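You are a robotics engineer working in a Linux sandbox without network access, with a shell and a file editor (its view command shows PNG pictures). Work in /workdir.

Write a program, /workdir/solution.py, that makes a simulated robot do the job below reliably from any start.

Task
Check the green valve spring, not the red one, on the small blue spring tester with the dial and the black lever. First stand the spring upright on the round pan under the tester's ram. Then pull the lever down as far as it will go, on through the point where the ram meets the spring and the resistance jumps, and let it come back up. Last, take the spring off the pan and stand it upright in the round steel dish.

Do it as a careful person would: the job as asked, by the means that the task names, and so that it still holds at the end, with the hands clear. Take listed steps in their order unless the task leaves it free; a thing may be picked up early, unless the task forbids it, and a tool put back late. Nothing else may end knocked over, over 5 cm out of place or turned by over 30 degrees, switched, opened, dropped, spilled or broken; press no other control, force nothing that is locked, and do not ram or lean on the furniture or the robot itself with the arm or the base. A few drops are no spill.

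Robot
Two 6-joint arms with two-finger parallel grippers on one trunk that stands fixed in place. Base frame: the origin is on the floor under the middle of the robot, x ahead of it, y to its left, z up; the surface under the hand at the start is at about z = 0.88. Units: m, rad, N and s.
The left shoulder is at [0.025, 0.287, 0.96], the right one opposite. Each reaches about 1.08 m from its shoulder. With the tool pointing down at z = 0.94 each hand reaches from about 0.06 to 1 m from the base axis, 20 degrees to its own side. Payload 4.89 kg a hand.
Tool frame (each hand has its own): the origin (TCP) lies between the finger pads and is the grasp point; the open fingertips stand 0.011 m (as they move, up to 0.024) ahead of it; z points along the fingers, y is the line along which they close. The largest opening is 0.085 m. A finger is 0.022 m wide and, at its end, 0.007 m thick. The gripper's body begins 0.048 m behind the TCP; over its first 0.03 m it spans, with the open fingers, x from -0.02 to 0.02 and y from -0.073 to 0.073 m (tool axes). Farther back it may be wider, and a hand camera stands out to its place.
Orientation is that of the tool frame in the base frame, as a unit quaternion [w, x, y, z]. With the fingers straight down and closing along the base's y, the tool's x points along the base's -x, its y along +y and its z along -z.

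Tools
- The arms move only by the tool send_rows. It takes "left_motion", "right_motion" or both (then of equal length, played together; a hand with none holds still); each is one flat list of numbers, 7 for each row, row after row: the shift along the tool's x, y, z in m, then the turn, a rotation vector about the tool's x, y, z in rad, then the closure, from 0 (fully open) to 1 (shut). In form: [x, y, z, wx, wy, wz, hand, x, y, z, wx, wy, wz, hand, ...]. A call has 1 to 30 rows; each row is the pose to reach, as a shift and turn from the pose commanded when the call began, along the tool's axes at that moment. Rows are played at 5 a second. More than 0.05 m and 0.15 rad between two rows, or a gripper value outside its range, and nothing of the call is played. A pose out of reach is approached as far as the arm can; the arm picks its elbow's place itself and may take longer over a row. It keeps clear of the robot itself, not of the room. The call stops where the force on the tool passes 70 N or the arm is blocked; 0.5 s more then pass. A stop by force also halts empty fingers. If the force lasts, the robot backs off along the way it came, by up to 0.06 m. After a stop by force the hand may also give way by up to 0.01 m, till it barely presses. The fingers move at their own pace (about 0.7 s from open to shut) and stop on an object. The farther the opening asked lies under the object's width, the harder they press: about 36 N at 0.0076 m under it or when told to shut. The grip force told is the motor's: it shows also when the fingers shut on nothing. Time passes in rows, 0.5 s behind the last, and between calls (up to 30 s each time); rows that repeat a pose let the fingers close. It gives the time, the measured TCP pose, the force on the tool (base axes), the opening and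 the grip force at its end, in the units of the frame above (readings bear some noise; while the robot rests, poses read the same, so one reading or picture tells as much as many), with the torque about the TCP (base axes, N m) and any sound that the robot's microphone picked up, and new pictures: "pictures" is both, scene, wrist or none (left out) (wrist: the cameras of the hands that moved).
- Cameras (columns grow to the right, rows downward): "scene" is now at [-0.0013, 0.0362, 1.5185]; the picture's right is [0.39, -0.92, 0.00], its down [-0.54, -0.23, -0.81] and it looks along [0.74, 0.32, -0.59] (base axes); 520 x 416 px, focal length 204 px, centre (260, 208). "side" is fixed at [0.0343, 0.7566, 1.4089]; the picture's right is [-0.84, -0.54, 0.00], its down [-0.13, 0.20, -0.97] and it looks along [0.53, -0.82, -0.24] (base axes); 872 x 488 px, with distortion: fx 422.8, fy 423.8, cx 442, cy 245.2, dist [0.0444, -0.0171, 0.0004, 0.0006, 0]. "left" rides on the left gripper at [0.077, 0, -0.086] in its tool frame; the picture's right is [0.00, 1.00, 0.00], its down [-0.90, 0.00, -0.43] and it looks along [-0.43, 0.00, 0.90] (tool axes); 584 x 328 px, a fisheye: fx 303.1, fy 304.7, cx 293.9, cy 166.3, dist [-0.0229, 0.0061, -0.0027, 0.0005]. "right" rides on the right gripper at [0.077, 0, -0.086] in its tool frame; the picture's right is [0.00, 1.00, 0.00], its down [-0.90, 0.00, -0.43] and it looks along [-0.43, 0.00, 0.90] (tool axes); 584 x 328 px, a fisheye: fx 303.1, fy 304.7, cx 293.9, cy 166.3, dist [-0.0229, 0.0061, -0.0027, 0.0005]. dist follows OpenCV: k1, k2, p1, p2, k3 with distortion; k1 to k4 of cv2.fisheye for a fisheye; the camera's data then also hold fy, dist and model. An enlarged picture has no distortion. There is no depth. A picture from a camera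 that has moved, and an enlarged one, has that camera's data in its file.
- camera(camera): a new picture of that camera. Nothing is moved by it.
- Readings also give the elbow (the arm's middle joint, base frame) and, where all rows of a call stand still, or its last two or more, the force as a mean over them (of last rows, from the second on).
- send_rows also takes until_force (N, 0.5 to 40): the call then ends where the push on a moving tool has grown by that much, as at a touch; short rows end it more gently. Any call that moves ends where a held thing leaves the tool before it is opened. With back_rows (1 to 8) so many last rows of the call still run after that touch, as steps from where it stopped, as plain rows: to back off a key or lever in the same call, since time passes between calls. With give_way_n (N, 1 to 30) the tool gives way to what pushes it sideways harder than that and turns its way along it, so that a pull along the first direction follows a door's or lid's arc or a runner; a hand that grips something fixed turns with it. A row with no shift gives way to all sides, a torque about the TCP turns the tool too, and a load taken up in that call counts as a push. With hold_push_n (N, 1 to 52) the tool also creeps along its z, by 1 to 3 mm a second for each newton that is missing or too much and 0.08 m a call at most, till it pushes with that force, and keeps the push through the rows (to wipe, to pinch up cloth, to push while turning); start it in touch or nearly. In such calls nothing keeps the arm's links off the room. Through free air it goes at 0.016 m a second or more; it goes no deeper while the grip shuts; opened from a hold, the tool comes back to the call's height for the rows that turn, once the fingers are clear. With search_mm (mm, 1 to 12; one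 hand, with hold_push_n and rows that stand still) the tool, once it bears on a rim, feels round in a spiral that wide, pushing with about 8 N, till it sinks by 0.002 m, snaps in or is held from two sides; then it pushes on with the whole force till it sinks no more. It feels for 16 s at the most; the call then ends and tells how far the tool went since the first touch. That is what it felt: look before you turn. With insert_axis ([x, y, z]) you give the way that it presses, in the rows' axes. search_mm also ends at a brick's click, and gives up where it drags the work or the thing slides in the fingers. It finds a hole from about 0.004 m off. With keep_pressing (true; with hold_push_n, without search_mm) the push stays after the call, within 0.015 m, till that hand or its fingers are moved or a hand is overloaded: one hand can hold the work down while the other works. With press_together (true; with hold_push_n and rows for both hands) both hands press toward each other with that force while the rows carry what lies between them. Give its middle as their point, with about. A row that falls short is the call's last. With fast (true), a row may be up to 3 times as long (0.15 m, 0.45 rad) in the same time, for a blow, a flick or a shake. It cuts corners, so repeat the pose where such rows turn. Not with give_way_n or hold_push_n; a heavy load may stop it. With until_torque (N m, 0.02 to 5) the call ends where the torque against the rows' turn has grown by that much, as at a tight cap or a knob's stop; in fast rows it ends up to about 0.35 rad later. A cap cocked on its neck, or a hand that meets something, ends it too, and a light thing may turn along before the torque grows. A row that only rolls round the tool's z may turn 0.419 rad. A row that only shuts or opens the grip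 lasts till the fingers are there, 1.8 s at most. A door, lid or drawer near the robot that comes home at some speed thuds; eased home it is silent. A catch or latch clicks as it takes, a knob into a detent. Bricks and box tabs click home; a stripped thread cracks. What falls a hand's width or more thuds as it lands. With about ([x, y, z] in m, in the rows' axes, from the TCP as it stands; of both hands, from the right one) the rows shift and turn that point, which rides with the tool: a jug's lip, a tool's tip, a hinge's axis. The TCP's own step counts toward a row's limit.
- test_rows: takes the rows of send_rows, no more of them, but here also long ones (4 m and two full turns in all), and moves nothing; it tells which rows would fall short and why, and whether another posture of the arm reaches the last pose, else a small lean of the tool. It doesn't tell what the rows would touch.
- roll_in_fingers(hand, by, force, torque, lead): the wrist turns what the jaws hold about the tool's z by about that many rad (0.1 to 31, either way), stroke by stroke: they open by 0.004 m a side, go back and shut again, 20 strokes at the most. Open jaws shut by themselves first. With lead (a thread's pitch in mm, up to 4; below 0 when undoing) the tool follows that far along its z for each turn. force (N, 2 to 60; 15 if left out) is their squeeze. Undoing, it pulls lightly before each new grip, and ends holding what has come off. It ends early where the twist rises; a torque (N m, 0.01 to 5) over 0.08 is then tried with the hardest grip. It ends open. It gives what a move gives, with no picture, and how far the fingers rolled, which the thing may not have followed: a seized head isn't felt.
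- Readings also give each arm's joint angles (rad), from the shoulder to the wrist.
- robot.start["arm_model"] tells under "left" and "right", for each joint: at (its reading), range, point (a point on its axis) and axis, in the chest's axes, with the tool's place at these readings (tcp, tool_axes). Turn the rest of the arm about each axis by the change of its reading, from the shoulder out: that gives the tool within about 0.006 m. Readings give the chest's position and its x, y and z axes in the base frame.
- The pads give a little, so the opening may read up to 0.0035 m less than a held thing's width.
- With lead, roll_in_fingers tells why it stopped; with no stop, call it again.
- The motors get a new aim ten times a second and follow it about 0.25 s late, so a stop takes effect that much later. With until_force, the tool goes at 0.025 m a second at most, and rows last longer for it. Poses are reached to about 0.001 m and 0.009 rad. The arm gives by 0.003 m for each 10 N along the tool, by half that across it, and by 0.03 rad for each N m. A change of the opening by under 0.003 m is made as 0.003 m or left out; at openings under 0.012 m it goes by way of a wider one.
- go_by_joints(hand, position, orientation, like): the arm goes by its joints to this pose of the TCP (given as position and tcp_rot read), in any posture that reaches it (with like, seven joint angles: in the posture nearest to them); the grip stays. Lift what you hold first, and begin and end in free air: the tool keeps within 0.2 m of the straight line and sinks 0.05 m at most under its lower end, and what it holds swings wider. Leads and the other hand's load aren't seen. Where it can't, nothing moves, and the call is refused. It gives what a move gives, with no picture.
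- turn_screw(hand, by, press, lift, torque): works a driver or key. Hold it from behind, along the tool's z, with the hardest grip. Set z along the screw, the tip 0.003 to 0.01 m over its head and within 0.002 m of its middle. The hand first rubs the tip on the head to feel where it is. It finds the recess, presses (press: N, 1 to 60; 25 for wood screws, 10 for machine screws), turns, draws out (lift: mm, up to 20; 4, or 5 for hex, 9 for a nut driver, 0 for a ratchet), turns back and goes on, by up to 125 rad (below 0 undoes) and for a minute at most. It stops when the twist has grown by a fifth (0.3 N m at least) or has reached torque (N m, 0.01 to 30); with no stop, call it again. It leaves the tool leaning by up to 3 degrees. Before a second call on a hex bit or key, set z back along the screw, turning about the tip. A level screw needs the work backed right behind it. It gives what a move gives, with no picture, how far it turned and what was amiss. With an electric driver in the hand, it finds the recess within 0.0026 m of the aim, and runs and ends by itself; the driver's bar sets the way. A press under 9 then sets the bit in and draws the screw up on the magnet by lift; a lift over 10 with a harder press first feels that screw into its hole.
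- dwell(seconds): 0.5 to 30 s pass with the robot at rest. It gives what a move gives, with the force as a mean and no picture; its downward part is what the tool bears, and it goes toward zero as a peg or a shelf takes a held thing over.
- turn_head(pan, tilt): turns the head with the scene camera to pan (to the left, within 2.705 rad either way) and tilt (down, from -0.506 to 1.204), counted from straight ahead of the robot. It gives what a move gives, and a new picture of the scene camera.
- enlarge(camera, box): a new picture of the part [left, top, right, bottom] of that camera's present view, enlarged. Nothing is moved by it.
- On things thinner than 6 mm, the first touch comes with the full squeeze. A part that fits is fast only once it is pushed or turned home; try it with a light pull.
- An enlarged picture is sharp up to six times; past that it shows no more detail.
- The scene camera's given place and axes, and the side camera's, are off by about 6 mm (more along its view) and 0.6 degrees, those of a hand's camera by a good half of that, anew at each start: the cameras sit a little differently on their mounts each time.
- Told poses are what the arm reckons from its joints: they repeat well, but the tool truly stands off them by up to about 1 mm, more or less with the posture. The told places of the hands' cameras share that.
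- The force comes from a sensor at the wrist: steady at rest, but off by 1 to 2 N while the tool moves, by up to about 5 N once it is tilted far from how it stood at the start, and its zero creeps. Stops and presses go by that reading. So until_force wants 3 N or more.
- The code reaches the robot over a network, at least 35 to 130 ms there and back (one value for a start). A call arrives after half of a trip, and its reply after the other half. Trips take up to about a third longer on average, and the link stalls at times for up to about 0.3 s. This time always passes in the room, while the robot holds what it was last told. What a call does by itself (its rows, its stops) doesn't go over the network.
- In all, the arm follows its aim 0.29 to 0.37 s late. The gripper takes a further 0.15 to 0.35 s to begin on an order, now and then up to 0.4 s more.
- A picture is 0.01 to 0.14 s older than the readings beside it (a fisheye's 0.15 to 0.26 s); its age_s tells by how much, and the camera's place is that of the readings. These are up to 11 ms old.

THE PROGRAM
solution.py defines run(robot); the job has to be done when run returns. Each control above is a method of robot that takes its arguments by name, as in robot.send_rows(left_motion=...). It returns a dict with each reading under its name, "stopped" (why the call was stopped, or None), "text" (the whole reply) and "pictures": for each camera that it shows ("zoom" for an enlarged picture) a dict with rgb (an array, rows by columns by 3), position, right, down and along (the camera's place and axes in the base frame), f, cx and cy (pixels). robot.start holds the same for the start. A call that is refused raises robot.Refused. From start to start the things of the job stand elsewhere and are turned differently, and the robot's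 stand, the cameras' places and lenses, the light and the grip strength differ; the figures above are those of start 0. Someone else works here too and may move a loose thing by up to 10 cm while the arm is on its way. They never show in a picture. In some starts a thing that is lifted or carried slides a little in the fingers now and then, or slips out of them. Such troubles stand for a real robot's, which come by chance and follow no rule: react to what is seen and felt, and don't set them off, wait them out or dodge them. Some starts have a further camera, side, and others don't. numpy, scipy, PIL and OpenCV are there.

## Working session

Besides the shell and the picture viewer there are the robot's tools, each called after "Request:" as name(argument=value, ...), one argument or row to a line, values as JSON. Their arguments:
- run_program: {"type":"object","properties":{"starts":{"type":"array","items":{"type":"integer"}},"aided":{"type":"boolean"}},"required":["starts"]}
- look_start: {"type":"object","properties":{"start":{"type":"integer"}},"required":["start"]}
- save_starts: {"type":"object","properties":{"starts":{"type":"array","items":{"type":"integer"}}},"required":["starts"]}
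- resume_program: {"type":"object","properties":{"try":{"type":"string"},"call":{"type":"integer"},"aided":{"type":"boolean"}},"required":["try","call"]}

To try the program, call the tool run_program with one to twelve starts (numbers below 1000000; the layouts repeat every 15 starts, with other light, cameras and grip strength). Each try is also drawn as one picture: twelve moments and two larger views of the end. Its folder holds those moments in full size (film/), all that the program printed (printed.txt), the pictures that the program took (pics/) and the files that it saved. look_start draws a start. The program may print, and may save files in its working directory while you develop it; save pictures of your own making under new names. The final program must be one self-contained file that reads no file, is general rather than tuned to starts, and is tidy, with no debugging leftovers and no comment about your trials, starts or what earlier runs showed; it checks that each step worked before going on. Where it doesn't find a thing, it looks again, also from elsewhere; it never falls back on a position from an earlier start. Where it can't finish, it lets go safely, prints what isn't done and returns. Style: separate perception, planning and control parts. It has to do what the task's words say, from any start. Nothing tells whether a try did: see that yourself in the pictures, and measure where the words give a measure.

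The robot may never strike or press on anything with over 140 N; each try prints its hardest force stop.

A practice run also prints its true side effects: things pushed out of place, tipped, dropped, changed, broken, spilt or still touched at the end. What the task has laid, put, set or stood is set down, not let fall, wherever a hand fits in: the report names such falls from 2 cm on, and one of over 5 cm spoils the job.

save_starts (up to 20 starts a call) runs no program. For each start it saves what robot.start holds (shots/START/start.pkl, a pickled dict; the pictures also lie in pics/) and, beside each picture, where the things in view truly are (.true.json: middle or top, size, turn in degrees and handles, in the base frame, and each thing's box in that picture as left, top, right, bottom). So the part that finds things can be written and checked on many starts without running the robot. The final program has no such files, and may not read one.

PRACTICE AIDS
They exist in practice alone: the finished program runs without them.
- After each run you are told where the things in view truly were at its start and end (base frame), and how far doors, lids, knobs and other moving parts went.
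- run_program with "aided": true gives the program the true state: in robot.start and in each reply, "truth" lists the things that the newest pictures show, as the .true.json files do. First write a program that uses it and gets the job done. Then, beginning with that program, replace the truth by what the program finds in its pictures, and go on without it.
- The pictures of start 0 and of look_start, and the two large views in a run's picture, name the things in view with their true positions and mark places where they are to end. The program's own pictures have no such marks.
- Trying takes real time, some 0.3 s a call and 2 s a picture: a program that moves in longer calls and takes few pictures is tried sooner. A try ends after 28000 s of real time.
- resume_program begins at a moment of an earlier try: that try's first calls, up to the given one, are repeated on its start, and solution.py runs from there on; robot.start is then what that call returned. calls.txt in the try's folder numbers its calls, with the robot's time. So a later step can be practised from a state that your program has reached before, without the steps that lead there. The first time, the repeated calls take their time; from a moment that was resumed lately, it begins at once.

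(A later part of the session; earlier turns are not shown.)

View /workdir/runs/028_start148/film.png

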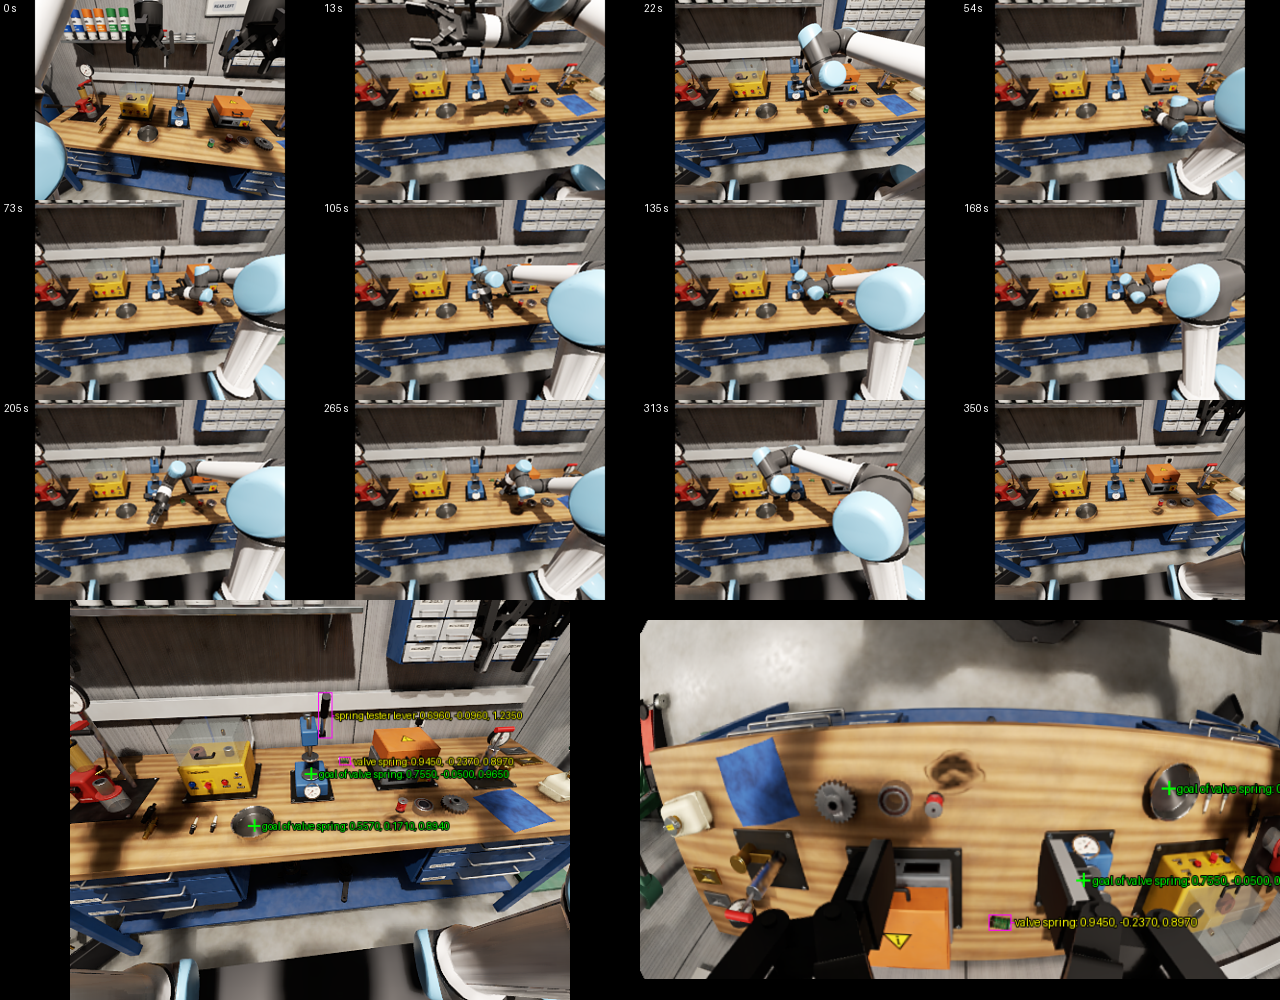

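```bash
cd /workdir; cat src/d_planning.py
```

```text
# ======================================================================================
# Planning
# ======================================================================================

JOINTS = [0, 1, 3, 4, 5, 6]  # of the seven readings, the six that move
WRIST_SINGULAR = 0.3
HANDLE_WIDTH = 2 * LEVER_HANDLE.radius
HANDLE_OPENING = 0.056
PLAYS = (0.022, 0.01)  # how much wider than the spring the fingers open: as a rule, and if cramped
LEAST_GAP = 0.0035
TRAVEL_GAP = 0.022
LIFT = 0.005
EDGE_MARGIN = 0.1  # the spring is carried this far behind the bench's edge where it can be
PARKED = np.array([-0.15, -0.15, 0.85, 0.7, 1.57, -0.15])


def swing(axis, a, b, value, sign):
    """An angle about the axis that turns a till its product with b has the given value."""
    fixed = dot(axis, a) * dot(axis, b)
    cosine, sine = dot(a, b) - fixed, dot(np.cross(a, b), axis)
    with np.errstate(invalid="ignore"):
        return np.arctan2(sine, cosine) + sign * np.arccos((value - fixed) / np.hypot(cosine, sine))


class Arm:
    """Kinematics of an arm with three parallel middle joints, and balls along its links."""

    def __init__(self, model, chest):
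        self.zero = np.array(model["at"])[JOINTS]
        self.limits = np.array(model["range"])[JOINTS].T
        self.points = apply(chest, np.array(model["point"])[JOINTS])
        self.axes = unit(np.array(model["axis"])[JOINTS] @ chest[:3, :3].T)
        tool_turn = Rotation.from_matrix(np.array(model["tool_axes"]).T).as_matrix()
        self.tool_zero = chest @ pose_of(model["tcp"], tool_turn)
        base, shoulder, elbow, first, second, flange = self.points
        self.wrist = wrist = second + self.axes[4] * ((flange - second) @ self.axes[4])
        self.branch = min(product((1, -1), repeat=2), key=lambda branch: min(
            np.nan_to_num(effort(self.zero, self._solve(self.tool_zero, flip, branch)), nan=99)
            for flip in (1, -1)))
        inward = self.axes[1] * ((shoulder - elbow) @ self.axes[1])
        rods = [(0, base, base - 0.1 * Z, 0.075), (1, shoulder, elbow + inward, 0.062),
                (2, elbow + inward, elbow, 0.062), (2, elbow, first, 0.05),
                (3, first - 0.03 * unit(second - first), second, 0.048),
                (4, second - 0.03 * unit(wrist - second), wrist, 0.048),
                (4, wrist - 0.03 * unit(flange - wrist), (wrist + flange) / 2, 0.046)]
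        balls = [(link, centre, radius) for link, start, end, radius in rods for centre
                 in np.linspace(start, end, int(np.linalg.norm(end - start) / 0.04) + 2)]
        balls += [(5, centre, radius) for centre, radius
                  in zip(apply(self.tool_zero, HAND_BALLS.centres), HAND_BALLS.radii)]
        self.ball_links, self.ball_centres, self.ball_radii = map(np.array, zip(*balls))

    def _links(self, angles):
        links, turns = [np.eye(4)], np.moveaxis(angles - self.zero, -1, 0)
        for point, axis, angle in zip(self.points, self.axes, turns):
            axes = turn(axis, angle)
            links.append(links[-1] @ pose_of(point - axes @ point, axes))
        return np.stack(links[1:], -3)

    def tool(self, angles):
        return self._links(angles)[..., 5, :, :] @ self.tool_zero

    def balls(self, angles):
        links = self._links(angles)[..., self.ball_links, :, :]
        return rotate(links[..., :3, :3], self.ball_centres) + links[..., :3, 3]

    def _solve(self, poses, flip, branch):
        p, w = self.points, self.axes
        moved = poses @ inverse(self.tool_zero)
        wrist = apply(moved, [self.wrist])[..., 0, :] - p[0]
        first = swing(w[0], w[1], wrist, w[1] @ (self.wrist - p[0]), branch[0])
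        rest = turn(w[0], -first) @ moved[..., :3, :3]
        fifth = swing(w[4], w[5], w[1], (rest @ w[5]) @ w[1], flip)
        middle = angle_about(w[1], turn(w[4], fifth) @ w[5], rest @ w[5])
        sixth = angle_about(w[5], w[4], turn(w[4], -fifth) @ turn(w[1], -middle) @ rest @ w[4])
        reach = (p[0] - p[1] + rotate(turn(w[0], -first), wrist)
                 - turn(w[1], middle) @ (self.wrist - p[3]))
        upper, lower = p[2] - p[1], p[3] - p[2]
        third = swing(w[2], lower, upper, (dot(reach, reach) - upper @ upper - lower @ lower) / 2,
                      branch[1])
        second = angle_about(w[1], upper + turn(w[2], third) @ lower, reach)
        fourth = (middle - second - third * (w[1] @ w[2])) * (w[1] @ w[3])
        angles = self.zero + np.stack([first, second, third, fourth, fifth, sixth], -1)
        return self.limits.mean(0) + wrap(angles - self.limits.mean(0))

    def solve(self, poses, flip):
        """Joint angles for tool poses, with the wrist flipped either way; NaN out of reach."""
        return self._solve(poses, flip, self.branch)

    def flip_of(self, angles):
        return min((1, -1), key=lambda flip: np.nan_to_num(
            effort(angles, self.solve(self.tool(angles), flip)), nan=99))

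    def slack(self, angles):
        """How far (rad) the arm is from a joint's stop, a straight elbow or a straight wrist."""
        room = np.minimum(angles - self.limits[0], self.limits[1] - angles).min(-1) - 0.1
        room = np.minimum(room, np.minimum(angles[..., 2], np.abs(angles[..., 4])) - WRIST_SINGULAR)
        return np.nan_to_num(room, nan=-1)

    def follows(self, angles):
        """The least slack along paths of joint angles; below zero where a path jumps."""
        smooth = np.abs(np.diff(angles, axis=-2)).max((-1, -2)) < 0.6
        return np.where(smooth, self.slack(angles).min(-1), -1)


def joint_line(start, end):
    return np.linspace(start, end, int(effort(start, end) / 0.025) + 2)[1:]


def effort(start, end):
    return np.abs(end - start) @ [1, 1, 1, 0.5, 0.5, 0.3]


def grip_on_spring(pitch, height, setback, roll=0):
    """The tool's pose in the spring's frame."""
    axes = tool_axes(0, pitch * DEG) @ turn(Z, roll * DEG)
    return pose_of(height * Z - setback * axes[:, 2], axes)


def grip_width(held):
    return SPRING_LENGTH if is_held_by_ends(held) else 2 * COIL_RADIUS


def lying_at(spot, headings=np.arange(12) * 30 * DEG):
    """Poses of a spring that lies on a spot of the bench."""
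    axes = turn(Z, headings) @ turn(Y, np.pi / 2)
    return pose_of(spot + SPRING_RADIUS * Z - axes[:, :, 2] * SPRING_LENGTH / 2, axes)


STANDING_GRIPS = [grip_on_spring(*values) for values in (
    (23, 0.023, 0.008), (20, 0.031, 0.008), (24, 0.028, 0.01), (27, 0.022, 0.01),
    (35, 0.028, 0.006), (50, 0.028, 0.006), (65, 0.028, 0.006), (90, 0.028, 0.006),
    (65, 0.037, 0.008), (90, 0.037, 0.008))]
RIGHTING_GRIPS = [grip_on_spring(pitch, 0.025, 0.0145, roll)
                  for pitch, roll in ((21, 0), (27, 0), (35, 0), (45, 0), (48, 180), (60, 180))]
TOPPLING_GRIPS = [UPSIDE_DOWN @ grip for grip in RIGHTING_GRIPS]
SHIFTING_GRIPS = ([grip_on_spring(0, SPRING_LENGTH / 2, 0.0135, roll) for roll in (0, 90, 180, 270)]
                  + RIGHTING_GRIPS[::2] + TOPPLING_GRIPS[::2]
                  + [grip_on_spring(0, height, 0.0155, roll)
                     for height, roll in product((0.008, SPRING_LENGTH - 0.008), (0, 180))]
                  + [grip_on_spring(0, SPRING_LENGTH / 2, 0.019, roll) @ pose_of(aside * X)
                     for roll, aside in product((90, 270), (-0.011, 0.011))])
# The shut hand with the lower edge of its fingertips on the origin.
ROLLING_POSES = np.array([pose_of(axes=tool_axes(0, pitch * DEG))
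                          @ pose_of((0.009, 0, -0.024), turn(Z, roll))
                          for pitch, roll in product((85, 70, 55, 35), (0, np.pi))])
ROLLING_STROKE = 0.028
# Ways out of a grip: lift first, then back along the tool, back on the level, and up.
APPROACHES = ((LIFT, 0.08, 0, 0.03), (LIFT, 0, 0.12, 0), (0.042, 0, 0.1, 0), (0.055, 0.06, 0, 0),
              (0.065, 0.025, 0, 0))
# First and last legs of a path round things: up, and back from the tester.
DETOURS = ((0, 0), (0.04, 0), (0, 0.06), (0.08, 0.04), (0.15, 0), (0.15, 0.1), (0.25, 0.1))
ROUND_ABOUT = pose_of(axes=turn(Z, np.arange(36) * 10 * DEG))


@dataclass
class Way:
    """Straight legs from a hover pose in free air, by a corner, to a pose at work."""
    poses: np.ndarray
    angles: np.ndarray  # at the hover pose
    opening: float
    worth: float


@dataclass
class Transfer:
    """How to take the spring, and the spring poses that it then goes to."""
    pick: Way
    goals: np.ndarray
    worth: float
    direct: bool = False


class Planner:
    """Finds poses and paths for one arm that keep clear of the world and of the robot."""

    def __init__(self, world, arm, angles, other_arm, held=None, failed=()):
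        self.world, self.arm, self.angles, self.held, self.failed = world, arm, angles, held, failed
        self.fixed = world.obstacles()
        self.robot = [other_arm, *TRUNK]
        self.lever = [Group(world.tester @ lever_swing(world.lever), TESTER_LEVER)]
        self.spring = [] if world.green is None else [Group(world.green, [SPRING])]

    def failures(self, angles):
        """How often a way to about these postures has gone wrong."""
        return sum(np.abs(angles - failed).max(-1) < 0.2 for failed in self.failed)

    def fall_risk(self, places):
        """From 0 to 1: how likely a spring let slip at each place is to fall far into the dish."""
        x, y, height = np.moveaxis(places - self.world.dish, -1, 0)
        over = np.interp(np.hypot(x, y) - 0.4 * height, [0.03, 0.07], [1, 0])
        return over * np.interp(height, [0.095, 0.125, 0.2], [0, 0.7, 1])

    # ---- Gaps -------------------------------------------------------------------------

    def hand_gap(self, poses, opening, solids):
        return nearest(solids, apply(poses, hand_points(round(opening, 3)))).min(-1)

    def load_gap(self, poses, held):
        points = apply(poses @ held, SPRING.skin(0.012))
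        return nearest(self.fixed + self.lever, points).min(-1)

    def arm_gap(self, angles):
        arm, links = self.arm, self.arm.ball_links
        centres, radii = arm.balls(angles), arm.ball_radii
        beyond_elbow = (links >= 2) & (links < 5)
        room = nearest(self.fixed + self.lever + self.spring, centres[..., beyond_elbow, :])
        gaps = [room - radii[beyond_elbow],
                nearest(self.robot, centres[..., links >= 2, :]) - radii[links >= 2] - 0.03]
        for inner, outer, spare in ((links <= 2, links == 5, 0.018),
                                    (links <= 1, links >= 3, 0.033)):
            offsets = centres[..., inner, None, :] - centres[..., None, outer, :]
            spans = np.linalg.norm(offsets, axis=-1) - radii[inner, None] - radii[outer]
            gaps.append(spans.min(-1) - spare)
        return np.concatenate(gaps, -1).min(-1)

    def travel_gap(self, angles, opening):
        poses = self.arm.tool(angles)
        gap = np.minimum(self.arm_gap(angles),
                         self.hand_gap(poses, opening, self.fixed + self.lever + self.spring))
        if self.held is None:
            return gap
        return np.minimum(gap, self.load_gap(poses, self.held) + 0.005)

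    # ---- Travel through free air ------------------------------------------------------

    def _leave(self, angles, offset):
        """Joint angles along a straight shift of the tool, or None."""
        start = self.arm.tool(angles)
        poses = line(start, shifted(start, offset), 0.012)
        path = np.vstack([angles, self.arm.solve(poses, self.arm.flip_of(angles))])
        return path if self.arm.follows(path) > -0.08 else None

    def _detours(self, goal):
        back = -self.world.tester[:3, 0]
        offsets = [rise * Z + retreat * back for rise, retreat in DETOURS]
        outs = [self._leave(self.angles, offset) for offset in offsets]
        ins = [self._leave(goal, offset) for offset in offsets]
        pairs = sorted(product(range(len(offsets)), repeat=2), key=sum)
        pairs = [(outs[i], ins[j][::-1]) for i, j in pairs
                 if outs[i] is not None and ins[j] is not None]
        yield joint_line(self.angles, goal)
        for out, back_in in pairs:
            yield np.vstack([out, joint_line(out[-1], back_in[0]), back_in])
        chance = np.random.default_rng(0)
        for _ in range(150 if pairs else 0):
            out, back_in = pairs[chance.integers(len(pairs))]
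            via = (out[-1] + back_in[0]) / 2 + chance.normal(0, [0.3, 0.3, 0.4, 0.8, 0.8, 0.8])
            via = np.clip(via, self.arm.limits[0] + 0.3, self.arm.limits[1] - 0.3)
            if abs(via[4]) > WRIST_SINGULAR:
                legs = joint_line(out[-1], via), joint_line(via, back_in[0])
                yield np.vstack([out, *legs, back_in])

    def _hazard(self, path):
        """Ranks paths for a carried spring: by nearness to the bench's edge, then by exposure."""
        places = self.arm.tool(path)[:, :3, 3]
        inland = self.world.clutter.inland(places)
        shortfall = min(EDGE_MARGIN, inland[0], inland[-1]) - inland.min()
        strides = np.linalg.norm(np.diff(places, axis=0), axis=1)
        exposure = strides @ (1 + 4 * self.fall_risk(places[1:]))
        exposure += 0.15 * effort(path[:-1], path[1:]).sum()
        return np.digitize(shortfall, [0.015, 0.06]), exposure

    def travel(self, goal, opening):
        """A path of joint angles to the goal and the gap at each of its steps, or None."""
        ends = np.array([self.angles, goal])
        end_gaps, end_places = self.travel_gap(ends, opening), self.arm.tool(ends)[:, :3, 3]
        paths = self._detours(goal)
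        for path in paths if self.held is None else sorted(paths, key=self._hazard):
            spans = np.linalg.norm(self.arm.tool(path)[:, None, :3, 3] - end_places, axis=-1)
            needed = np.minimum((end_gaps - 0.002 + 0.05 * spans).min(1), TRAVEL_GAP)
            needed[np.abs(path[:, 4]) < WRIST_SINGULAR] = 0.03
            if np.all(self.travel_gap(path[::8], opening) > needed[::8]):
                gaps = self.travel_gap(path, opening)
                if np.all(gaps > needed):
                    return path, gaps
        return None

    def viewpoints(self, target, heading, pitch, distance):
        """Joint angles from which the hand's camera sees a target, nearest to the wish first."""
        changes = lattice(np.arange(-60, 61, 12), [-12, 0, 12, 24], [-0.06, 0, 0.06])
        wishes = changes + [heading, pitch, distance]
        axes = self.world.tester[:3, :3] @ tool_axes(wishes[:, 0] * DEG, (wishes[:, 1] - 22) * DEG)
        eyes = target - wishes[:, 2:] * rotate(axes, turn(Y, -22 * DEG) @ Z)
        poses = pose_of(eyes - axes @ HAND_CAMERA[:3, 3], axes)
        found = []
        for flip in (1, -1):
            angles = self.arm.solve(poses, flip)
            usable = self.arm.slack(angles) > 0.05
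            angles, miss = angles[usable], np.abs(changes[usable]) @ [1 / 12, 1 / 8, 10]
            clear = self.travel_gap(angles, FULL_OPENING) > 0.04 if usable.any() else usable[:0]
            costs = miss + 0.3 * effort(self.angles, angles) + 3 * (angles[:, 4] > 0)
            found += zip(costs[clear], angles[clear])
        return [angles for _, angles in sorted(found, key=lambda pair: pair[0])[:4]]

    # ---- Taking and setting down the spring -------------------------------------------

    def feasible(self, finals, openings):
        """Those tool poses that the arm reaches with the hand clear: poses, flips and gaps."""
        slack = np.stack([self.arm.slack(self.arm.solve(finals, flip)) for flip in (1, -1)], -1)
        gaps = np.where(slack.max(-1) > 0, np.inf, 0)
        for opening, solid in product(openings, self.fixed + self.lever):
            left = gaps > LEAST_GAP
            gaps[left] = np.minimum(gaps[left], self.hand_gap(finals[left], opening, [solid]))
        rows, sides = np.nonzero((slack > 0) & (gaps > LEAST_GAP)[:, None])
        return finals[rows], 1 - 2 * sides, gaps[rows]

    def stances(self, springs, grip, play):
        """The feasible tool poses with that grip on any of the springs."""
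        finals = (springs[:, None] @ ROUND_ABOUT @ grip).reshape(-1, 4, 4)
        finals = finals[(np.abs(finals[:, 2, 1]) < 0.1) & (finals[:, 2, 2] < -0.1)]
        width = grip_width(inverse(grip))
        return self.feasible(finals, (width + play, width))

    def way_to(self, stances, opening, start, held=None):
        """The best way to any of the stances, to take the spring or to set it down."""
        finals, flips, gaps = (np.repeat(values, len(APPROACHES), axis=0) for values in stances)
        lift, back, level_back, rise = np.tile(APPROACHES, (len(stances[0]), 1)).T[..., None]
        corners = lift * Z
        hovers = corners + rise * Z - finals[:, :3, 2] * (back + level_back * (X + Y))
        shifts = np.concatenate([np.linspace(hovers, corners, 8, axis=1),
                                 corners[:, None] * [[0.7], [0.4], [0]]], 1)
        poses = shifted(finals[:, None], shifts)
        angles = self.arm.solve(poses, flips[:, None])
        slack = self.arm.follows(angles)
        failures = self.failures(angles[:, -1])
        from_above, extra_high = lift[:, 0] > LIFT, lift[:, 0] > 0.06
        flips_wrist = angles[:, 0, 4] * start[4] < 0
        near_edge = np.maximum(EDGE_MARGIN - self.world.clutter.inland(poses[:, 0, :3, 3]), 0)
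        risk = self.fall_risk(poses[:, :8, :3, 3]).mean(1)
        if held is not None:
            carry = np.linspace(self.arm.tool(start)[:3, 3], poses[:, 0, :3, 3], 8)
            risk += self.fall_risk(carry).mean(0)
        bonus = (0.01 * np.minimum(slack, 0.3) + 0.004 * from_above * (held is not None)
                 - 0.001 * effort(start, angles[:, 0]) - 0.004 * flips_wrist - 0.001 * extra_high
                 - 0.01 * failures - 0.08 * near_edge - 0.02 * risk - 0.02 * hovers[:, 2])

        def worth(rows):
            return np.minimum(gaps[rows], 0.012) + 0.1 * np.minimum(gaps[rows], 0.03) + bonus[rows]

        def best(rows, count):
            rows = rows[gaps[rows] > LEAST_GAP]
            return rows[np.argsort(-worth(rows))[:count]]

        usable = (slack > 0) & (np.linalg.norm(hovers, axis=1) > 0.075) & (failures < 2)
        rows = best(np.flatnonzero(usable), 300)
        gaps[rows] = np.minimum(gaps[rows], self.arm_gap(angles[rows][:, ::5]).min(-1) - 0.008)
        rows, solids = best(rows, 150), self.fixed + self.lever
        gaps[rows] *= self.hand_gap(poses[rows, 0], opening, solids) > 0.015
        if held is not None:
            gaps[rows] = np.minimum(gaps[rows], 2 * self.load_gap(poses[rows, :8], held).min(-1))
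        rows = best(rows, 40)
        gaps[rows] = np.minimum(gaps[rows], self.hand_gap(poses[rows], opening, solids).min(-1))
        return next((Way(poses[row, [0, 7, -1]], angles[row, 0], opening, worth(row))
                     for row in best(rows, 1)), None)

    def way_to_unload(self, goals):
        """The way to set the held spring down at a goal or, failing that, on the bench."""
        spots = self.free_spots(self.arm.tool(self.angles)[:3, 3])
        choices = [goals, *(pose_of(spot)[None] for spot in spots), *map(lying_at, spots)]
        ways = (self.way_to(self.stances(places, inverse(self.held), play),
                            grip_width(self.held) + play, self.angles, self.held)
                for places, play in product(choices, PLAYS))
        return next(filter(None, ways), None)

    def transfer(self, spring, goals, grips, plays=PLAYS):
        """The best way to take the spring that also lets it be set down at a goal, or None."""
        options = []
        for play, grip in product(plays, grips):
            if len(options) >= (3 if play == plays[0] else 1):
                break
            held = inverse(grip)
            picks = self.stances(spring[None], grip, play)
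            puts = self.stances(goals if len(picks[0]) else goals[:0], grip, plays[0])
            pick = len(puts[0]) and self.way_to(picks, grip_width(held) + play, self.angles)
            put = pick and self.way_to(puts, grip_width(held) + plays[0], pick.angles, held)
            if put:
                options.append(Transfer(pick, goals, pick.worth + put.worth))
        return max(options, key=lambda option: option.worth, default=None)

    def free_spots(self, near):
        """Places on the bench with room all round, best first."""
        spots = apply(self.world.tester, lattice(np.arange(-0.3, -0.1, 0.02),
                                                 np.arange(-0.3, 0.3, 0.02), [0]))
        others = [solid for solid in self.fixed if not isinstance(solid, Box)]
        room = np.minimum(nearest(others, spots + 0.02 * Z), 0.11)
        bare, inland = self.world.clutter.elbow_room(spots), self.world.clutter.inland(spots)
        worth = (room + np.minimum(bare, 0.08) + 0.5 * np.minimum(inland, 0.13)
                 - 0.1 * np.linalg.norm(spots - near, axis=1))
        worth[(room < 0.045) | (bare < 0.04) | (inland < 0.06)] = -np.inf
        chosen = []
        while worth.max() > -np.inf and len(chosen) < 4:
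            chosen.append(spots[worth.argmax()])
            worth[np.linalg.norm(spots - chosen[-1], axis=1) < 0.06] = -np.inf
        return chosen

    def next_transfer(self, goals):
        """The move that brings the spring to a goal, or else nearer to it by way of the bench."""
        spring = self.world.green
        standing, lying = is_upright(spring), is_lying(spring)
        grips = STANDING_GRIPS if standing else RIGHTING_GRIPS if lying else []
        direct = self.transfer(spring, goals, grips, PLAYS[:1])
        if direct:
            return replace(direct, direct=True)
        stands = pose_of(np.reshape(self.free_spots(spring[:3, 3]), (-1, 3)))
        for stand in stands:
            step = self.transfer(spring, stand[None], grips)
            if step and self.transfer(stand, goals, STANDING_GRIPS[::2], PLAYS[:1]):
                return step
        for stand in () if standing else stands:
            lies = [lie for lie in lying_at(stand[:3, 3])[::2]
                    if self.transfer(lie, stand[None], RIGHTING_GRIPS[2:3], PLAYS[:1])]
            step = lies and self.transfer(spring, np.array(lies),
                                          SHIFTING_GRIPS if lying else TOPPLING_GRIPS)
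            if step:
                return step
        if not (standing or lying):
            return self.transfer(spring, stands[:1] @ UPSIDE_DOWN, UPSIDE_DOWN @ STANDING_GRIPS)
        return None

    def way_to_roll(self):
        """A way onto the top of a hemmed-in spring, or None, and the shift that frees it."""
        spring = self.world.green
        rise = SPRING_RADIUS if is_lying(spring) else SPRING_LENGTH / 2
        top, draws = spring_middle(spring) + rise * Z, ROLLING_STROKE * ROUND_ABOUT[:, :3, 0]
        rolled = top + draws / 2
        room = np.minimum(nearest(self.fixed, rolled), self.world.clutter.inland(rolled) - 0.04)
        draw = draws[np.argmax(room - 0.15 * np.abs(draws @ spring[:3, 2]))]
        for share in (-0.15, 0) if is_lying(spring) else (0.3,):
            finals = pose_of(top + share * draw) @ ROUND_ABOUT[::3, None] @ ROLLING_POSES
            finals = finals.reshape(-1, 4, 4)
            clear = self.hand_gap(shifted(finals, draw), 0, self.fixed + self.lever) > LEAST_GAP
            way = self.way_to(self.feasible(finals[clear], [0]), 0, self.angles)
            if way:
                break
        return way, draw

    # ---- The lever --------------------------------------------------------------------

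    def way_to_lever(self):
        """A grip on the handle that the arm can keep all through the lever's travel, or None."""
        handle = pose_of(PIVOT + 0.176 * LEVER_REST,
                         np.column_stack([np.cross(np.cross(-Y, LEVER_REST), -LEVER_REST),
                                          np.cross(-Y, LEVER_REST), -LEVER_REST]))
        sweep = self.world.tester @ lever_swing(np.linspace(0, LEVER_TRAVEL + 4 * DEG, 12))
        options = []
        leans = (-80, -65, -50, -35, -20, 20, 35, 50, 65, 80)
        for roll, lean, side, flip in product(range(-90, 91, 30), leans, (0, np.pi), (1, -1)):
            grip = handle @ pose_of(axes=turn(Z, roll * DEG) @ turn(Y, lean * DEG) @ turn(Z, side))
            grip = grip @ pose_of(-0.002 * Z)
            final = self.world.tester @ lever_swing(self.world.lever) @ grip
            approach = final @ pose_of(np.linspace(-0.08, 0, 5)[:, None] * Z)
            angles = [self.arm.solve(poses, flip) for poses in (approach, sweep @ grip)]
            slack = min(self.arm.follows(path) for path in angles)
            if slack < 0 or self.hand_gap(approach, HANDLE_OPENING, self.lever).min() < LEAST_GAP:
                continue
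            gap = min(self.hand_gap(np.vstack([approach, sweep @ grip]), HANDLE_OPENING,
                                    self.fixed + self.spring).min(),
                      self.arm_gap(np.vstack(angles)).min())
            if gap > 0.01:
                worth = (min(gap, 0.03) + 0.05 * min(slack, 0.3) - 0.00015 * abs(roll)
                         - 0.0001 * abs(abs(lean) - 50) - 0.001 * effort(self.angles, angles[0][0]))
                worth -= 0.01 * self.failures(angles[0][-1])
                options.append(Way(approach[::2], angles[0][0], HANDLE_OPENING, worth))
        return max(options, key=lambda way: way.worth, default=None)


def pan_goals(world):
    return (world.tester @ pose_of(PAN_SEAT.end))[None]


def is_on_pan(world):
    foot = apply(inverse(world.tester), [world.green[:3, 3]])[0]
    return is_upright(world.green) and np.linalg.norm(foot - PAN_SEAT.end) < 0.009


def is_in_dish(world):
    offset = world.green[:2, 3] - world.dish[:2]
    return is_upright(world.green) and np.linalg.norm(offset) < DISH_FLOOR_RADIUS - SPRING_RADIUS


def dish_goals(world):
    offsets = np.vstack([0 * X, 0.012 * turn(Z, np.arange(6) * 60 * DEG)[:, :, 0]])
    return pose_of(world.dish + DISH_FLOOR * Z + offsets)
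```

```bash
cd /workdir; cat src/e_control.py
```

```text
# ======================================================================================
# Control
# ======================================================================================

class Setback(Exception):
    """A step went wrong in a way that another attempt may mend."""


class Stuck(Exception):
    """The job cannot be taken any further."""


class Hand:
    """One arm with its gripper; turns poses and paths into calls of the robot."""

    def __init__(self, robot, name, readings):
        self.robot, self.name, self.readings = robot, name, readings
        chest = pose_of(readings["chest position"], np.array(readings["chest axes"]).T)
        self.arm = Arm(readings["arm_model"][name], chest)
        self.closure = 0.0
        self.clasped = FULL_OPENING  # the opening at which the fingers last closed on something

    def _reading(self, key):
        return np.array(self.readings[f"{self.name}_{key}"], float)

    @property
    def pose(self):
        turned = Rotation.from_quat(np.roll(self._reading("tcp_rot"), -1))
        return pose_of(self._reading("position"), turned.as_matrix())

    @property
    def angles(self):
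        return self._reading("joint angles")[JOINTS]

    @property
    def opening(self):
        return float(self._reading("gripper_width"))

    @property
    def force(self):
        return self._reading("ft_force")

    def balls(self):
        return Balls(self.arm.balls(self.angles), self.arm.ball_radii)

    def _call(self, tool, **arguments):
        try:
            reply = tool(**arguments)
        except self.robot.Refused as refusal:
            raise Setback(f"a move was refused: {refusal}") from refusal
        self.readings.update(reply)
        return reply["stopped"]

    def step(self, steps, **options):
        """Play poses given in the tool's commanded frame; tells why that stopped, if it did."""
        shifts, spins = difference(np.eye(4), steps)
        rows = np.column_stack([shifts, spins, np.full(len(steps), self.closure)])
        return self._call(self.robot.send_rows, **{f"{self.name}_motion": rows.ravel().tolist()},
                          **options)

    def play(self, poses, **options):
        for first in range(0, len(poses), 22):
            part = poses[first:first + 22]
            stopped = self.step(inverse(self.pose) @ part, **options)
            if stopped or not is_near(self.pose, part[-1], 0.006, 0.06):
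                raise Setback(stopped or "the hand fell short of its pose")

    def move(self, goal, step=0.012, **options):
        """Go straight to a pose."""
        self.play(line(self.pose, goal, step), **options)

    def feel(self, goal, step):
        """Go straight toward a pose till something is touched; tells whether it was."""
        poses = line(self.pose, goal, step)
        for first in range(0, len(poses), 30):
            stopped = self.step(inverse(self.pose) @ poses[first:first + 30], until_force=4)
            if stopped and "force" not in stopped:
                raise Setback(stopped)
            if stopped:
                return True
        return False

    def travel(self, path, gaps):
        """Follow a path of joint angles, slower where the gaps round the arm are small."""
        poses = self.arm.tool(path)
        shifts, spins = difference(np.vstack([self.pose[None], poses[:-1]]), poses)
        shares = np.maximum(np.linalg.norm(shifts, axis=1) / np.clip(0.6 * gaps, 0.012, 0.036),
                            np.linalg.norm(spins, axis=1) / 0.11)
        rows, filled, crossing = [], 0, False
        for index, angles in enumerate(path):
            if abs(angles[4]) < WRIST_SINGULAR - 0.08:
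                if not crossing and index:
                    self.play(np.array(rows + [poses[index - 1]]))
                rows, filled, crossing = [], 0, True
            elif crossing:
                self._by_joints(poses[index], angles)
                crossing = False
            else:
                filled += shares[index]
                if index + 1 == len(path) or filled + shares[index + 1] > 1:
                    rows, filled = rows + [poses[index]], 0
        self.play(np.array(rows))
        if np.abs(self.angles - path[-1]).max() > 0.15:
            raise Setback("the arm did not take the planned posture")

    def retrace(self, path):
        """Go a short way back along a path on which the arm was stopped."""
        misses = effort(self.angles, path)
        behind = path[:misses.argmin()][::-1][:10]
        if misses.min() < 0.3 and np.all(np.abs(behind[:, 4]) > WRIST_SINGULAR):
            self.play(self.arm.tool(behind))

    def _by_joints(self, pose, angles):
        quaternion = np.roll(Rotation.from_matrix(pose[:3, :3]).as_quat(), 1)
        stopped = self._call(self.robot.go_by_joints, hand=self.name, position=pose[:3, 3].tolist(),
                             orientation=quaternion.tolist(), like=np.insert(angles, 2, 0).tolist())
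        if stopped:
            raise Setback(stopped)

    def set_opening(self, opening):
        closure = float(np.clip(1 - opening / FULL_OPENING, 0, 1))
        if closure != self.closure:
            self.closure = closure
            self.step(np.tile(np.eye(4), (3, 1, 1)))

    def clasp(self, width):
        """Shut the fingers; tells whether they hold a thing of about that width."""
        self.set_opening(0)
        self.clasped = self.opening
        return 0.6 * width < self.opening < width + 0.006

    def still_holds(self):
        return self.closure == 1 and self.opening > self.clasped - 0.004


# Places to look from: the target in the tester's frame, heading, pitch and distance.
SURVEY_STATIONS = (((-0.03, 0, 0.25), 0, 22, 0.37), ((-0.03, 0, 0.08), -35, 45, 0.38),
                   ((-0.1, 0, 0), 0, 75, 0.44), ((-0.03, 0, 0.08), 35, 45, 0.38))
SEARCH_STATIONS = (*(((x, y, 0), 0, 72, 0.36) for x in (-0.2, 0.0) for y in (0.0, -0.25, 0.25)),
                   *SURVEY_STATIONS)


class Job:
    """Each step looks, plans, acts and checks, and starts over after a setback."""

    def __init__(self, robot):
        readings = dict(robot.start)
        self.hands = [Hand(robot, name, readings) for name in ("left", "right")]
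        self.eyes = Eyes(robot, self.hands)
        self.world = None
        self.held = None  # the spring's pose in the tool frame while it is held
        self.way = None  # the way that the hand last took to a grip
        self.set_down = True  # false from when the spring is taken till it is properly set down
        self.odd_touches = 0  # how often the held spring met something at an unexpected height
        self.dead_ends = 0  # how often in a row no grip on the spring could be planned
        self.doubts = 0  # how many approaches in a row ended because the spring seemed elsewhere
        self.failed = {hand.name: [] for hand in self.hands}  # postures where a way went wrong
        self.way_out = []  # poses that lead from close quarters back into free air
        self.views = []  # all that the tester and the cameras' mounts are fitted to
        self.sightings = []

    @property
    def hand(self):
        return self.hands[0]

    def planner(self):
        return Planner(self.world, self.hand.arm, self.hand.angles, self.hands[1].balls(),
                       self.held, self.failed[self.hand.name])

    def travel(self, *goals):
        """Take the working arm to the first of the joint goals that it can get to."""
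        routes = (self.planner().travel(goal, self.hand.opening) for goal in goals)
        path, gaps = next(filter(None, routes), (None, None))
        if path is None:
            raise Setback("no free path was found")
        try:
            self.hand.travel(path, gaps)
        except Setback:
            self.hand.retrace(path)
            raise

    def go_to_station(self, target, *wish):
        self.travel(*self.planner().viewpoints(apply(self.world.tester, [target])[0], *wish))

    @contextmanager
    def noting_failure(self):
        """If the present way goes wrong, later plans keep away from its posture."""
        try:
            yield
        except Setback:
            if self.held is None or self.hand.still_holds():
                flip = self.hand.arm.flip_of(self.way.angles)
                self.failed[self.hand.name].append(self.hand.arm.solve(self.way.poses[-1], flip))
            raise

    def go_to_hover(self, way):
        self.way = way
        if self.held is None:
            self.hand.set_opening(way.opening)
        with self.noting_failure():
            self.travel(way.angles)

    def enter(self, poses):
        """Go warily through close quarters, keeping note of the way back."""
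        with self.noting_failure():
            for pose in poses:
                self.way_out.append(self.hand.pose)
                self.hand.move(pose, until_force=9)

    def back_out(self):
        while self.way_out:
            self.hand.move(self.way_out.pop(), step=0.008)

    def attempt(self, step, tries):
        """Repeat a step till it reports success."""
        for _ in range(tries):
            try:
                if step():
                    return
            except Setback as setback:
                print("Setback:", setback)
                self.recover()
        raise Stuck("too many setbacks")

    def recover(self):
        try:
            if self.hand.closure == 1 and (self.held is None or not self.hand.still_holds()):
                self.let_go()
            self.back_out()
        except Setback as setback:
            print("Setback on the way back:", setback)
        self.way_out.clear()

    # ---- Getting to know the bench ----------------------------------------------------

    def begin(self):
        found = self.eyes.search_tester()
        if found is None:
            raise Stuck("the spring tester was not found")
        tester, closer = found
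        self.world, self.views = World(tester), [closer]
        self.take_in([self.eyes.overview(tester)])
        self.hands.sort(key=lambda hand: -np.linalg.norm(hand.arm.points[0] - tester[:3, 3]))
        self.change_hands()
        self.locate_dish()

    def change_hands(self):
        """Park the working arm and go on with the other, whose camera is calibrated first."""
        self.attempt(self.park, 3)
        self.hands.reverse()
        if all(view.camera != self.hand.name for view in self.views):
            self.attempt(self.survey, 3)

    def park(self):
        self.travel(PARKED, PARKED + [0.3, -0.2, 0.2, 0, 0, 0.3])
        return True

    def survey(self):
        self.hand.set_opening(FULL_OPENING)
        closer, wide = [], []
        for station in SURVEY_STATIONS:
            try:
                self.go_to_station(*station)
            except Setback as setback:
                print("A place to look from was left out:", setback)
                continue
            closer.append(self.eyes.from_hand(self.hand))
            wide += [self.eyes.from_hand(self.hand, wide=True), self.eyes.from_head()]
        if len(closer) < 2:
            return False
        mount, pad_quality = fit_hand_mount(closer)
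        mounts = {**self.eyes.mounts, self.hand.name: mount}
        for view in closer:
            view.remount(mount)
        reaches = [0.025, 0.018, 0.012, 0.008, 0.005, 0.003, 0.002, 0.0015]
        tester, quality = fit_tester(self.views + closer, self.world.tester, reaches, mounts)
        if min(quality, pad_quality) < 0.45:
            return False
        self.world.tester, self.eyes.mounts = tester, mounts
        self.views += closer
        self.take_in(wide)
        return True

    def take_in(self, views):
        """Add wide views to the picture of the bench."""
        for view in views + [view for view, _ in self.sightings]:
            view.remount(self.eyes.mounts[view.camera])
        for view in sorted(views, key=lambda view: view.camera != "scene"):
            self.world.update(view, self.held is not None)
        self.sightings += [(view, self.world.clouds()) for view in views]
        self.world.clutter = Clutter(self.world.tester, self.sightings)

    def look(self, wide=False):
        """Update the world from the hand's camera; tells whether the green spring shows."""
        return self.world.update(self.eyes.from_hand(self.hand, wide), self.held is not None)

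    def search(self, found):
        """Look from one place after another till found(view) holds."""
        def shows():
            return (found(self.eyes.from_hand(self.hand))
                    or found(self.eyes.from_hand(self.hand, wide=True))
                    or found(self.eyes.overview(self.world.tester)))

        if shows():
            return True
        for station in SEARCH_STATIONS:
            try:
                self.go_to_station(*station)
            except Setback:
                continue
            if shows():
                return True
        return False

    def locate_spring(self):
        self.world.green = None
        if not self.search(self.world.update):
            raise Stuck("the green spring was not found")
        if not is_upright(self.world.green):
            middle = spring_middle(inverse(self.world.tester) @ self.world.green)
            with suppress(Setback):
                self.go_to_station(middle, 0, 62, 0.28)
                self.look()

    def locate_dish(self):
        def shows_dish(view):
            self.world.update(view, self.held is not None)
            return self.world.dish_sure

        if not (self.world.dish_sure or self.search(shows_dish)):
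            raise Stuck("the dish was not found")

    # ---- Moving the spring ------------------------------------------------------------

    def bring_spring(self, goals, arrived):
        """Stand the spring at one of goals(world), till arrived(world) is seen to hold."""
        def step():
            if self.held is not None:
                self.put_down(goals)
            if self.world.green is None:
                self.locate_spring()
            self.locate_dish()
            if self.set_down and arrived(self.world):
                return True
            transfer = self.planner().next_transfer(goals(self.world))
            if transfer is None and arrived(self.world):
                return True
            if transfer is None:
                self.get_unstuck()
            elif self.pick_up(transfer):
                self.put_down(goals if transfer.direct else lambda world: transfer.goals)
            return False

        self.attempt(step, 30)

    def get_unstuck(self):
        """With no grip on offer, roll the spring into the open or let the other arm try."""
        self.dead_ends += 1
        way, draw = self.planner().way_to_roll()
        if way is None or self.dead_ends % 3 == (0 if is_lying(self.world.green) else 1):
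            self.change_hands()
            self.world.green = None
            return
        self.go_to_hover(way)
        if self.spring_stays(close_up=False):
            self.world.green = None
            self.enter(way.poses[1:2])
            if self.hand.feel(shifted(way.poses[-1], -0.006 * Z), step=0.0012):
                pressed = shifted(self.hand.pose, -0.002 * Z)
                self.way_out.append(shifted(pressed, draw + 0.02 * Z))
                stroke = line(pressed, shifted(pressed, draw), 0.003)
                self.hand.play(np.vstack([pressed[None], stroke]), until_force=25)
            self.back_out()

    def spring_stays(self, close_up):
        """Look again; tells whether the spring is still where it was thought to be."""
        before, view = self.world.green, self.eyes.from_hand(self.hand)
        in_sight = is_in_sight(view, before, self.world.supports())
        if close_up and not in_sight:  # the sliver that shows from under the ram would mislead
            return True
        if not self.world.update(view) and in_sight:
            seen, must_show = find_spring_by_outline(view, before), not close_up and self.doubts < 2
            self.world.green = before if seen is None and not must_show else seen
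            return self.world.green is not None
        shift = np.linalg.norm(spring_middle(self.world.green) - spring_middle(before))
        if self.doubts > 2 and shift < 0.018:
            self.world.green = before
        return is_same_stance(self.world.green, before, 0.005 + 0.002 * self.doubts)

    def pick_up(self, transfer):
        """Take the spring, unless it turns out to be elsewhere than planned."""
        planned = self.world.green
        self.go_to_hover(transfer.pick)
        hover, corner, final = transfer.pick.poses
        for legs in ([], [halfway(hover, corner)], [corner, final]):
            correction = spring_middle(self.world.green) - spring_middle(planned)
            self.enter([shifted(pose, correction) for pose in legs])
            if not self.spring_stays(close_up=len(legs) == 2):
                self.doubts += 1
                self.back_out()
                return False
        held, self.world.green = between_fingers(inverse(self.hand.pose) @ self.world.green), None
        self.doubts, self.dead_ends, self.set_down = 0, 0, False
        if not self.hand.clasp(grip_width(held)):
            raise Setback("the fingers did not close on the spring")
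        self.held = held
        self.back_out()
        return True

    def grip_stays(self):
        """Look again; tells whether the held spring and the dish are as they were."""
        held, dish = self.held, self.world.dish
        view = self.eyes.from_hand(self.hand)
        if not self.hand.still_holds():
            raise Setback("the spring is no longer in the fingers")
        self.world.update(view, holding=True)
        seen = None if is_lying(view.tool @ held) else find_held_spring(view, held)
        self.held = held if seen is None else seen
        return (is_near(held, self.held, 0.004, 0.07) and self.world.dish_sure
                and np.linalg.norm(self.world.dish - dish) < 0.007)

    def put_down(self, goals):
        """Set the held spring down at one of goals(world) or, failing that, on the bench."""
        self.grip_stays()
        for patience in reversed(range(5)):
            with suppress(Stuck):
                self.locate_dish()
            way = self.planner().way_to_unload(goals(self.world))
            if way is None:
                raise Setback("there is no way to set the spring down")
            hover, corner, final = way.poses
            self.go_to_hover(way)
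            if patience and not self.grip_stays():
                continue
            self.enter([halfway(hover, corner)])
            if not patience or self.grip_stays():
                break
            self.back_out()
        just_above = shifted(final, 0.02 * Z)
        self.enter([corner, just_above] if corner[2, 3] > just_above[2, 3] else [corner])
        self.touch_down(final)
        self.let_go()

    def touch_down(self, final):
        """Lower the spring till it stands on something, which should be at the final pose."""
        self.way_out.append(self.hand.pose)
        if not self.hand.feel(shifted(final, -0.035 * Z), step=0.0012):
            raise Setback("the spring met nothing to stand on")
        if abs((self.hand.pose - final)[2, 3] + 0.001) > 0.0075 and self.odd_touches < 2:
            self.odd_touches += 1
            self.world.dish_sure = False
            raise Setback("the spring did not touch down at the expected height")
        self.odd_touches, self.set_down = 0, self.hand.still_holds()

    def let_go(self):
        self.held = None
        self.hand.set_opening(self.way.opening)
        self.back_out()

    # ---- The lever --------------------------------------------------------------------

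    def test_spring(self):
        """Press the spring on the pan; tells whether it stayed there and the lever is back up."""
        self.bring_spring(pan_goals, is_on_pan)
        way = self.planner().way_to_lever()
        if way is None:
            self.change_hands()
            return False
        self.go_to_hover(way)
        self.enter(way.poses[-1:])
        if not self.hand.clasp(HANDLE_WIDTH):
            raise Setback("the fingers did not close on the lever's handle")
        stroke = LeverStroke(self.hand, self.world.tester, self.world.lever)
        self.world.green = None
        try:
            with self.noting_failure():
                stroke.down()
        finally:
            stroke.up()
        released_at = stroke.angle
        self.let_go()
        angle = self.locate_lever(released_at)
        self.world.lever = angle if angle > 6 * DEG else 0.0
        self.locate_spring()
        return self.world.lever == 0 and is_on_pan(self.world)

    def locate_lever(self, released_at):
        """The lever's angle as seen or, if the ram shows from nowhere, as last felt."""
        for station in SURVEY_STATIONS:
            with suppress(Setback):
                self.go_to_station(*station)
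                angle = find_lever(self.eyes.from_hand(self.hand), self.world.tester)
                if angle is not None:
                    return angle
        return released_at

    # ---- Giving up --------------------------------------------------------------------

    def make_safe(self):
        """Set down what is held, as well as can be, and take the hand away."""
        def unload():
            if self.held is not None:
                self.put_down(lambda world: np.empty((0, 4, 4)))
            return True

        def lower():
            below = shifted(self.hand.pose, -0.09 * Z)
            if self.held is not None and self.hand.feel(below, step=0.003):
                self.way_out.append(shifted(self.hand.pose, 0.08 * Z))
                self.let_go()
            return self.held is None

        for step, tries in ((unload, 2), (lower, 8), (self.park, 2)):
            with suppress(Stuck):
                self.attempt(step, tries)


class LeverStroke:
    """Takes a gripped lever down to its stop and back along its arc."""

    def __init__(self, hand, tester, angle):
        self.hand, self.tester, self.aim = hand, tester, angle
        self.grip = inverse(tester @ lever_swing(angle)) @ hand.pose
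        self.rest_force = hand.force

    def _spoke(self, tool):
        return apply(inverse(self.tester), [tool[:3, 3]])[0] - PIVOT

    @property
    def angle(self):
        return angle_about(-Y, self.grip[:3, 3] - PIVOT, self._spoke(self.hand.pose))

    @property
    def load(self):
        """The force on the hand along the lever, against the pull, and along the pivot."""
        axes = self.tester[:3, :3] @ turn(-Y, self.angle)
        return (self.hand.force - self.rest_force) @ axes @ np.column_stack(
            [LEVER_REST, np.cross(Y, LEVER_REST), Y])

    def turn_to(self, aim):
        aims = np.linspace(self.aim, aim, int(abs(aim - self.aim) / (2 * DEG)) + 2)[1:]
        steps = inverse(lever_swing(self.aim) @ self.grip) @ lever_swing(aims) @ self.grip
        stopped = self.hand.step(np.vstack([steps, steps[-1:], steps[-1:]]))
        self.aim = self.angle if stopped else aim
        if stopped:
            raise Setback(stopped)

    def down(self):
        """Pull on through the spring's resistance till the lever stands against its stop."""
        while self.angle < LEVER_TRAVEL - 3.5 * DEG:
            if self.load[1] > 48 or self.aim > self.angle + 10 * DEG:
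                raise Setback("the lever is blocked short of its stop")
            stride = 8 if self.aim < 36 * DEG else 3 if self.aim < 69 * DEG else 1.5
            self.turn_to(self.aim + stride * DEG)
        sprung = self.load[1]
        # Past the lever's travel the fingers are sliding, and the load can grow no further.
        while self.load[1] < sprung + (13 if self.angle < LEVER_TRAVEL + 1 * DEG else 5):
            if self.angle > LEVER_TRAVEL + 4 * DEG:
                raise Setback("the lever's stop was not felt")
            self.turn_to(self.aim + 1 * DEG)

    def up(self):
        """Guide the lever back till it is all but home."""
        while self.aim > 1.1 * DEG and self.load[1] > -12:
            self.turn_to(max(self.aim - (20 if self.aim > 25 * DEG else 8) * DEG, 1 * DEG))


def run(robot):
    job = Job(robot)
    steps = [("find the tester and the dish", job.begin),
             ("stand the green spring on the pan", lambda: job.bring_spring(pan_goals, is_on_pan)),
             ("pull the lever and let it come back up", lambda: job.attempt(job.test_spring, 4)),
             ("stand the spring in the dish", lambda: job.bring_spring(dish_goals, is_in_dish)),
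             ("take the hand away", lambda: job.attempt(job.park, 3))]
    for index, (_, step) in enumerate(steps):
        try:
            step()
        except (Stuck, robot.Refused) as reason:
            if job.world is not None and job.world.clutter is not None:
                job.make_safe()
            print(f"Stopped: {reason}. Not done:", "; ".join(name for name, _ in steps[index:]))
            return
    print("Done: the spring was tested and stands in the dish.")
```

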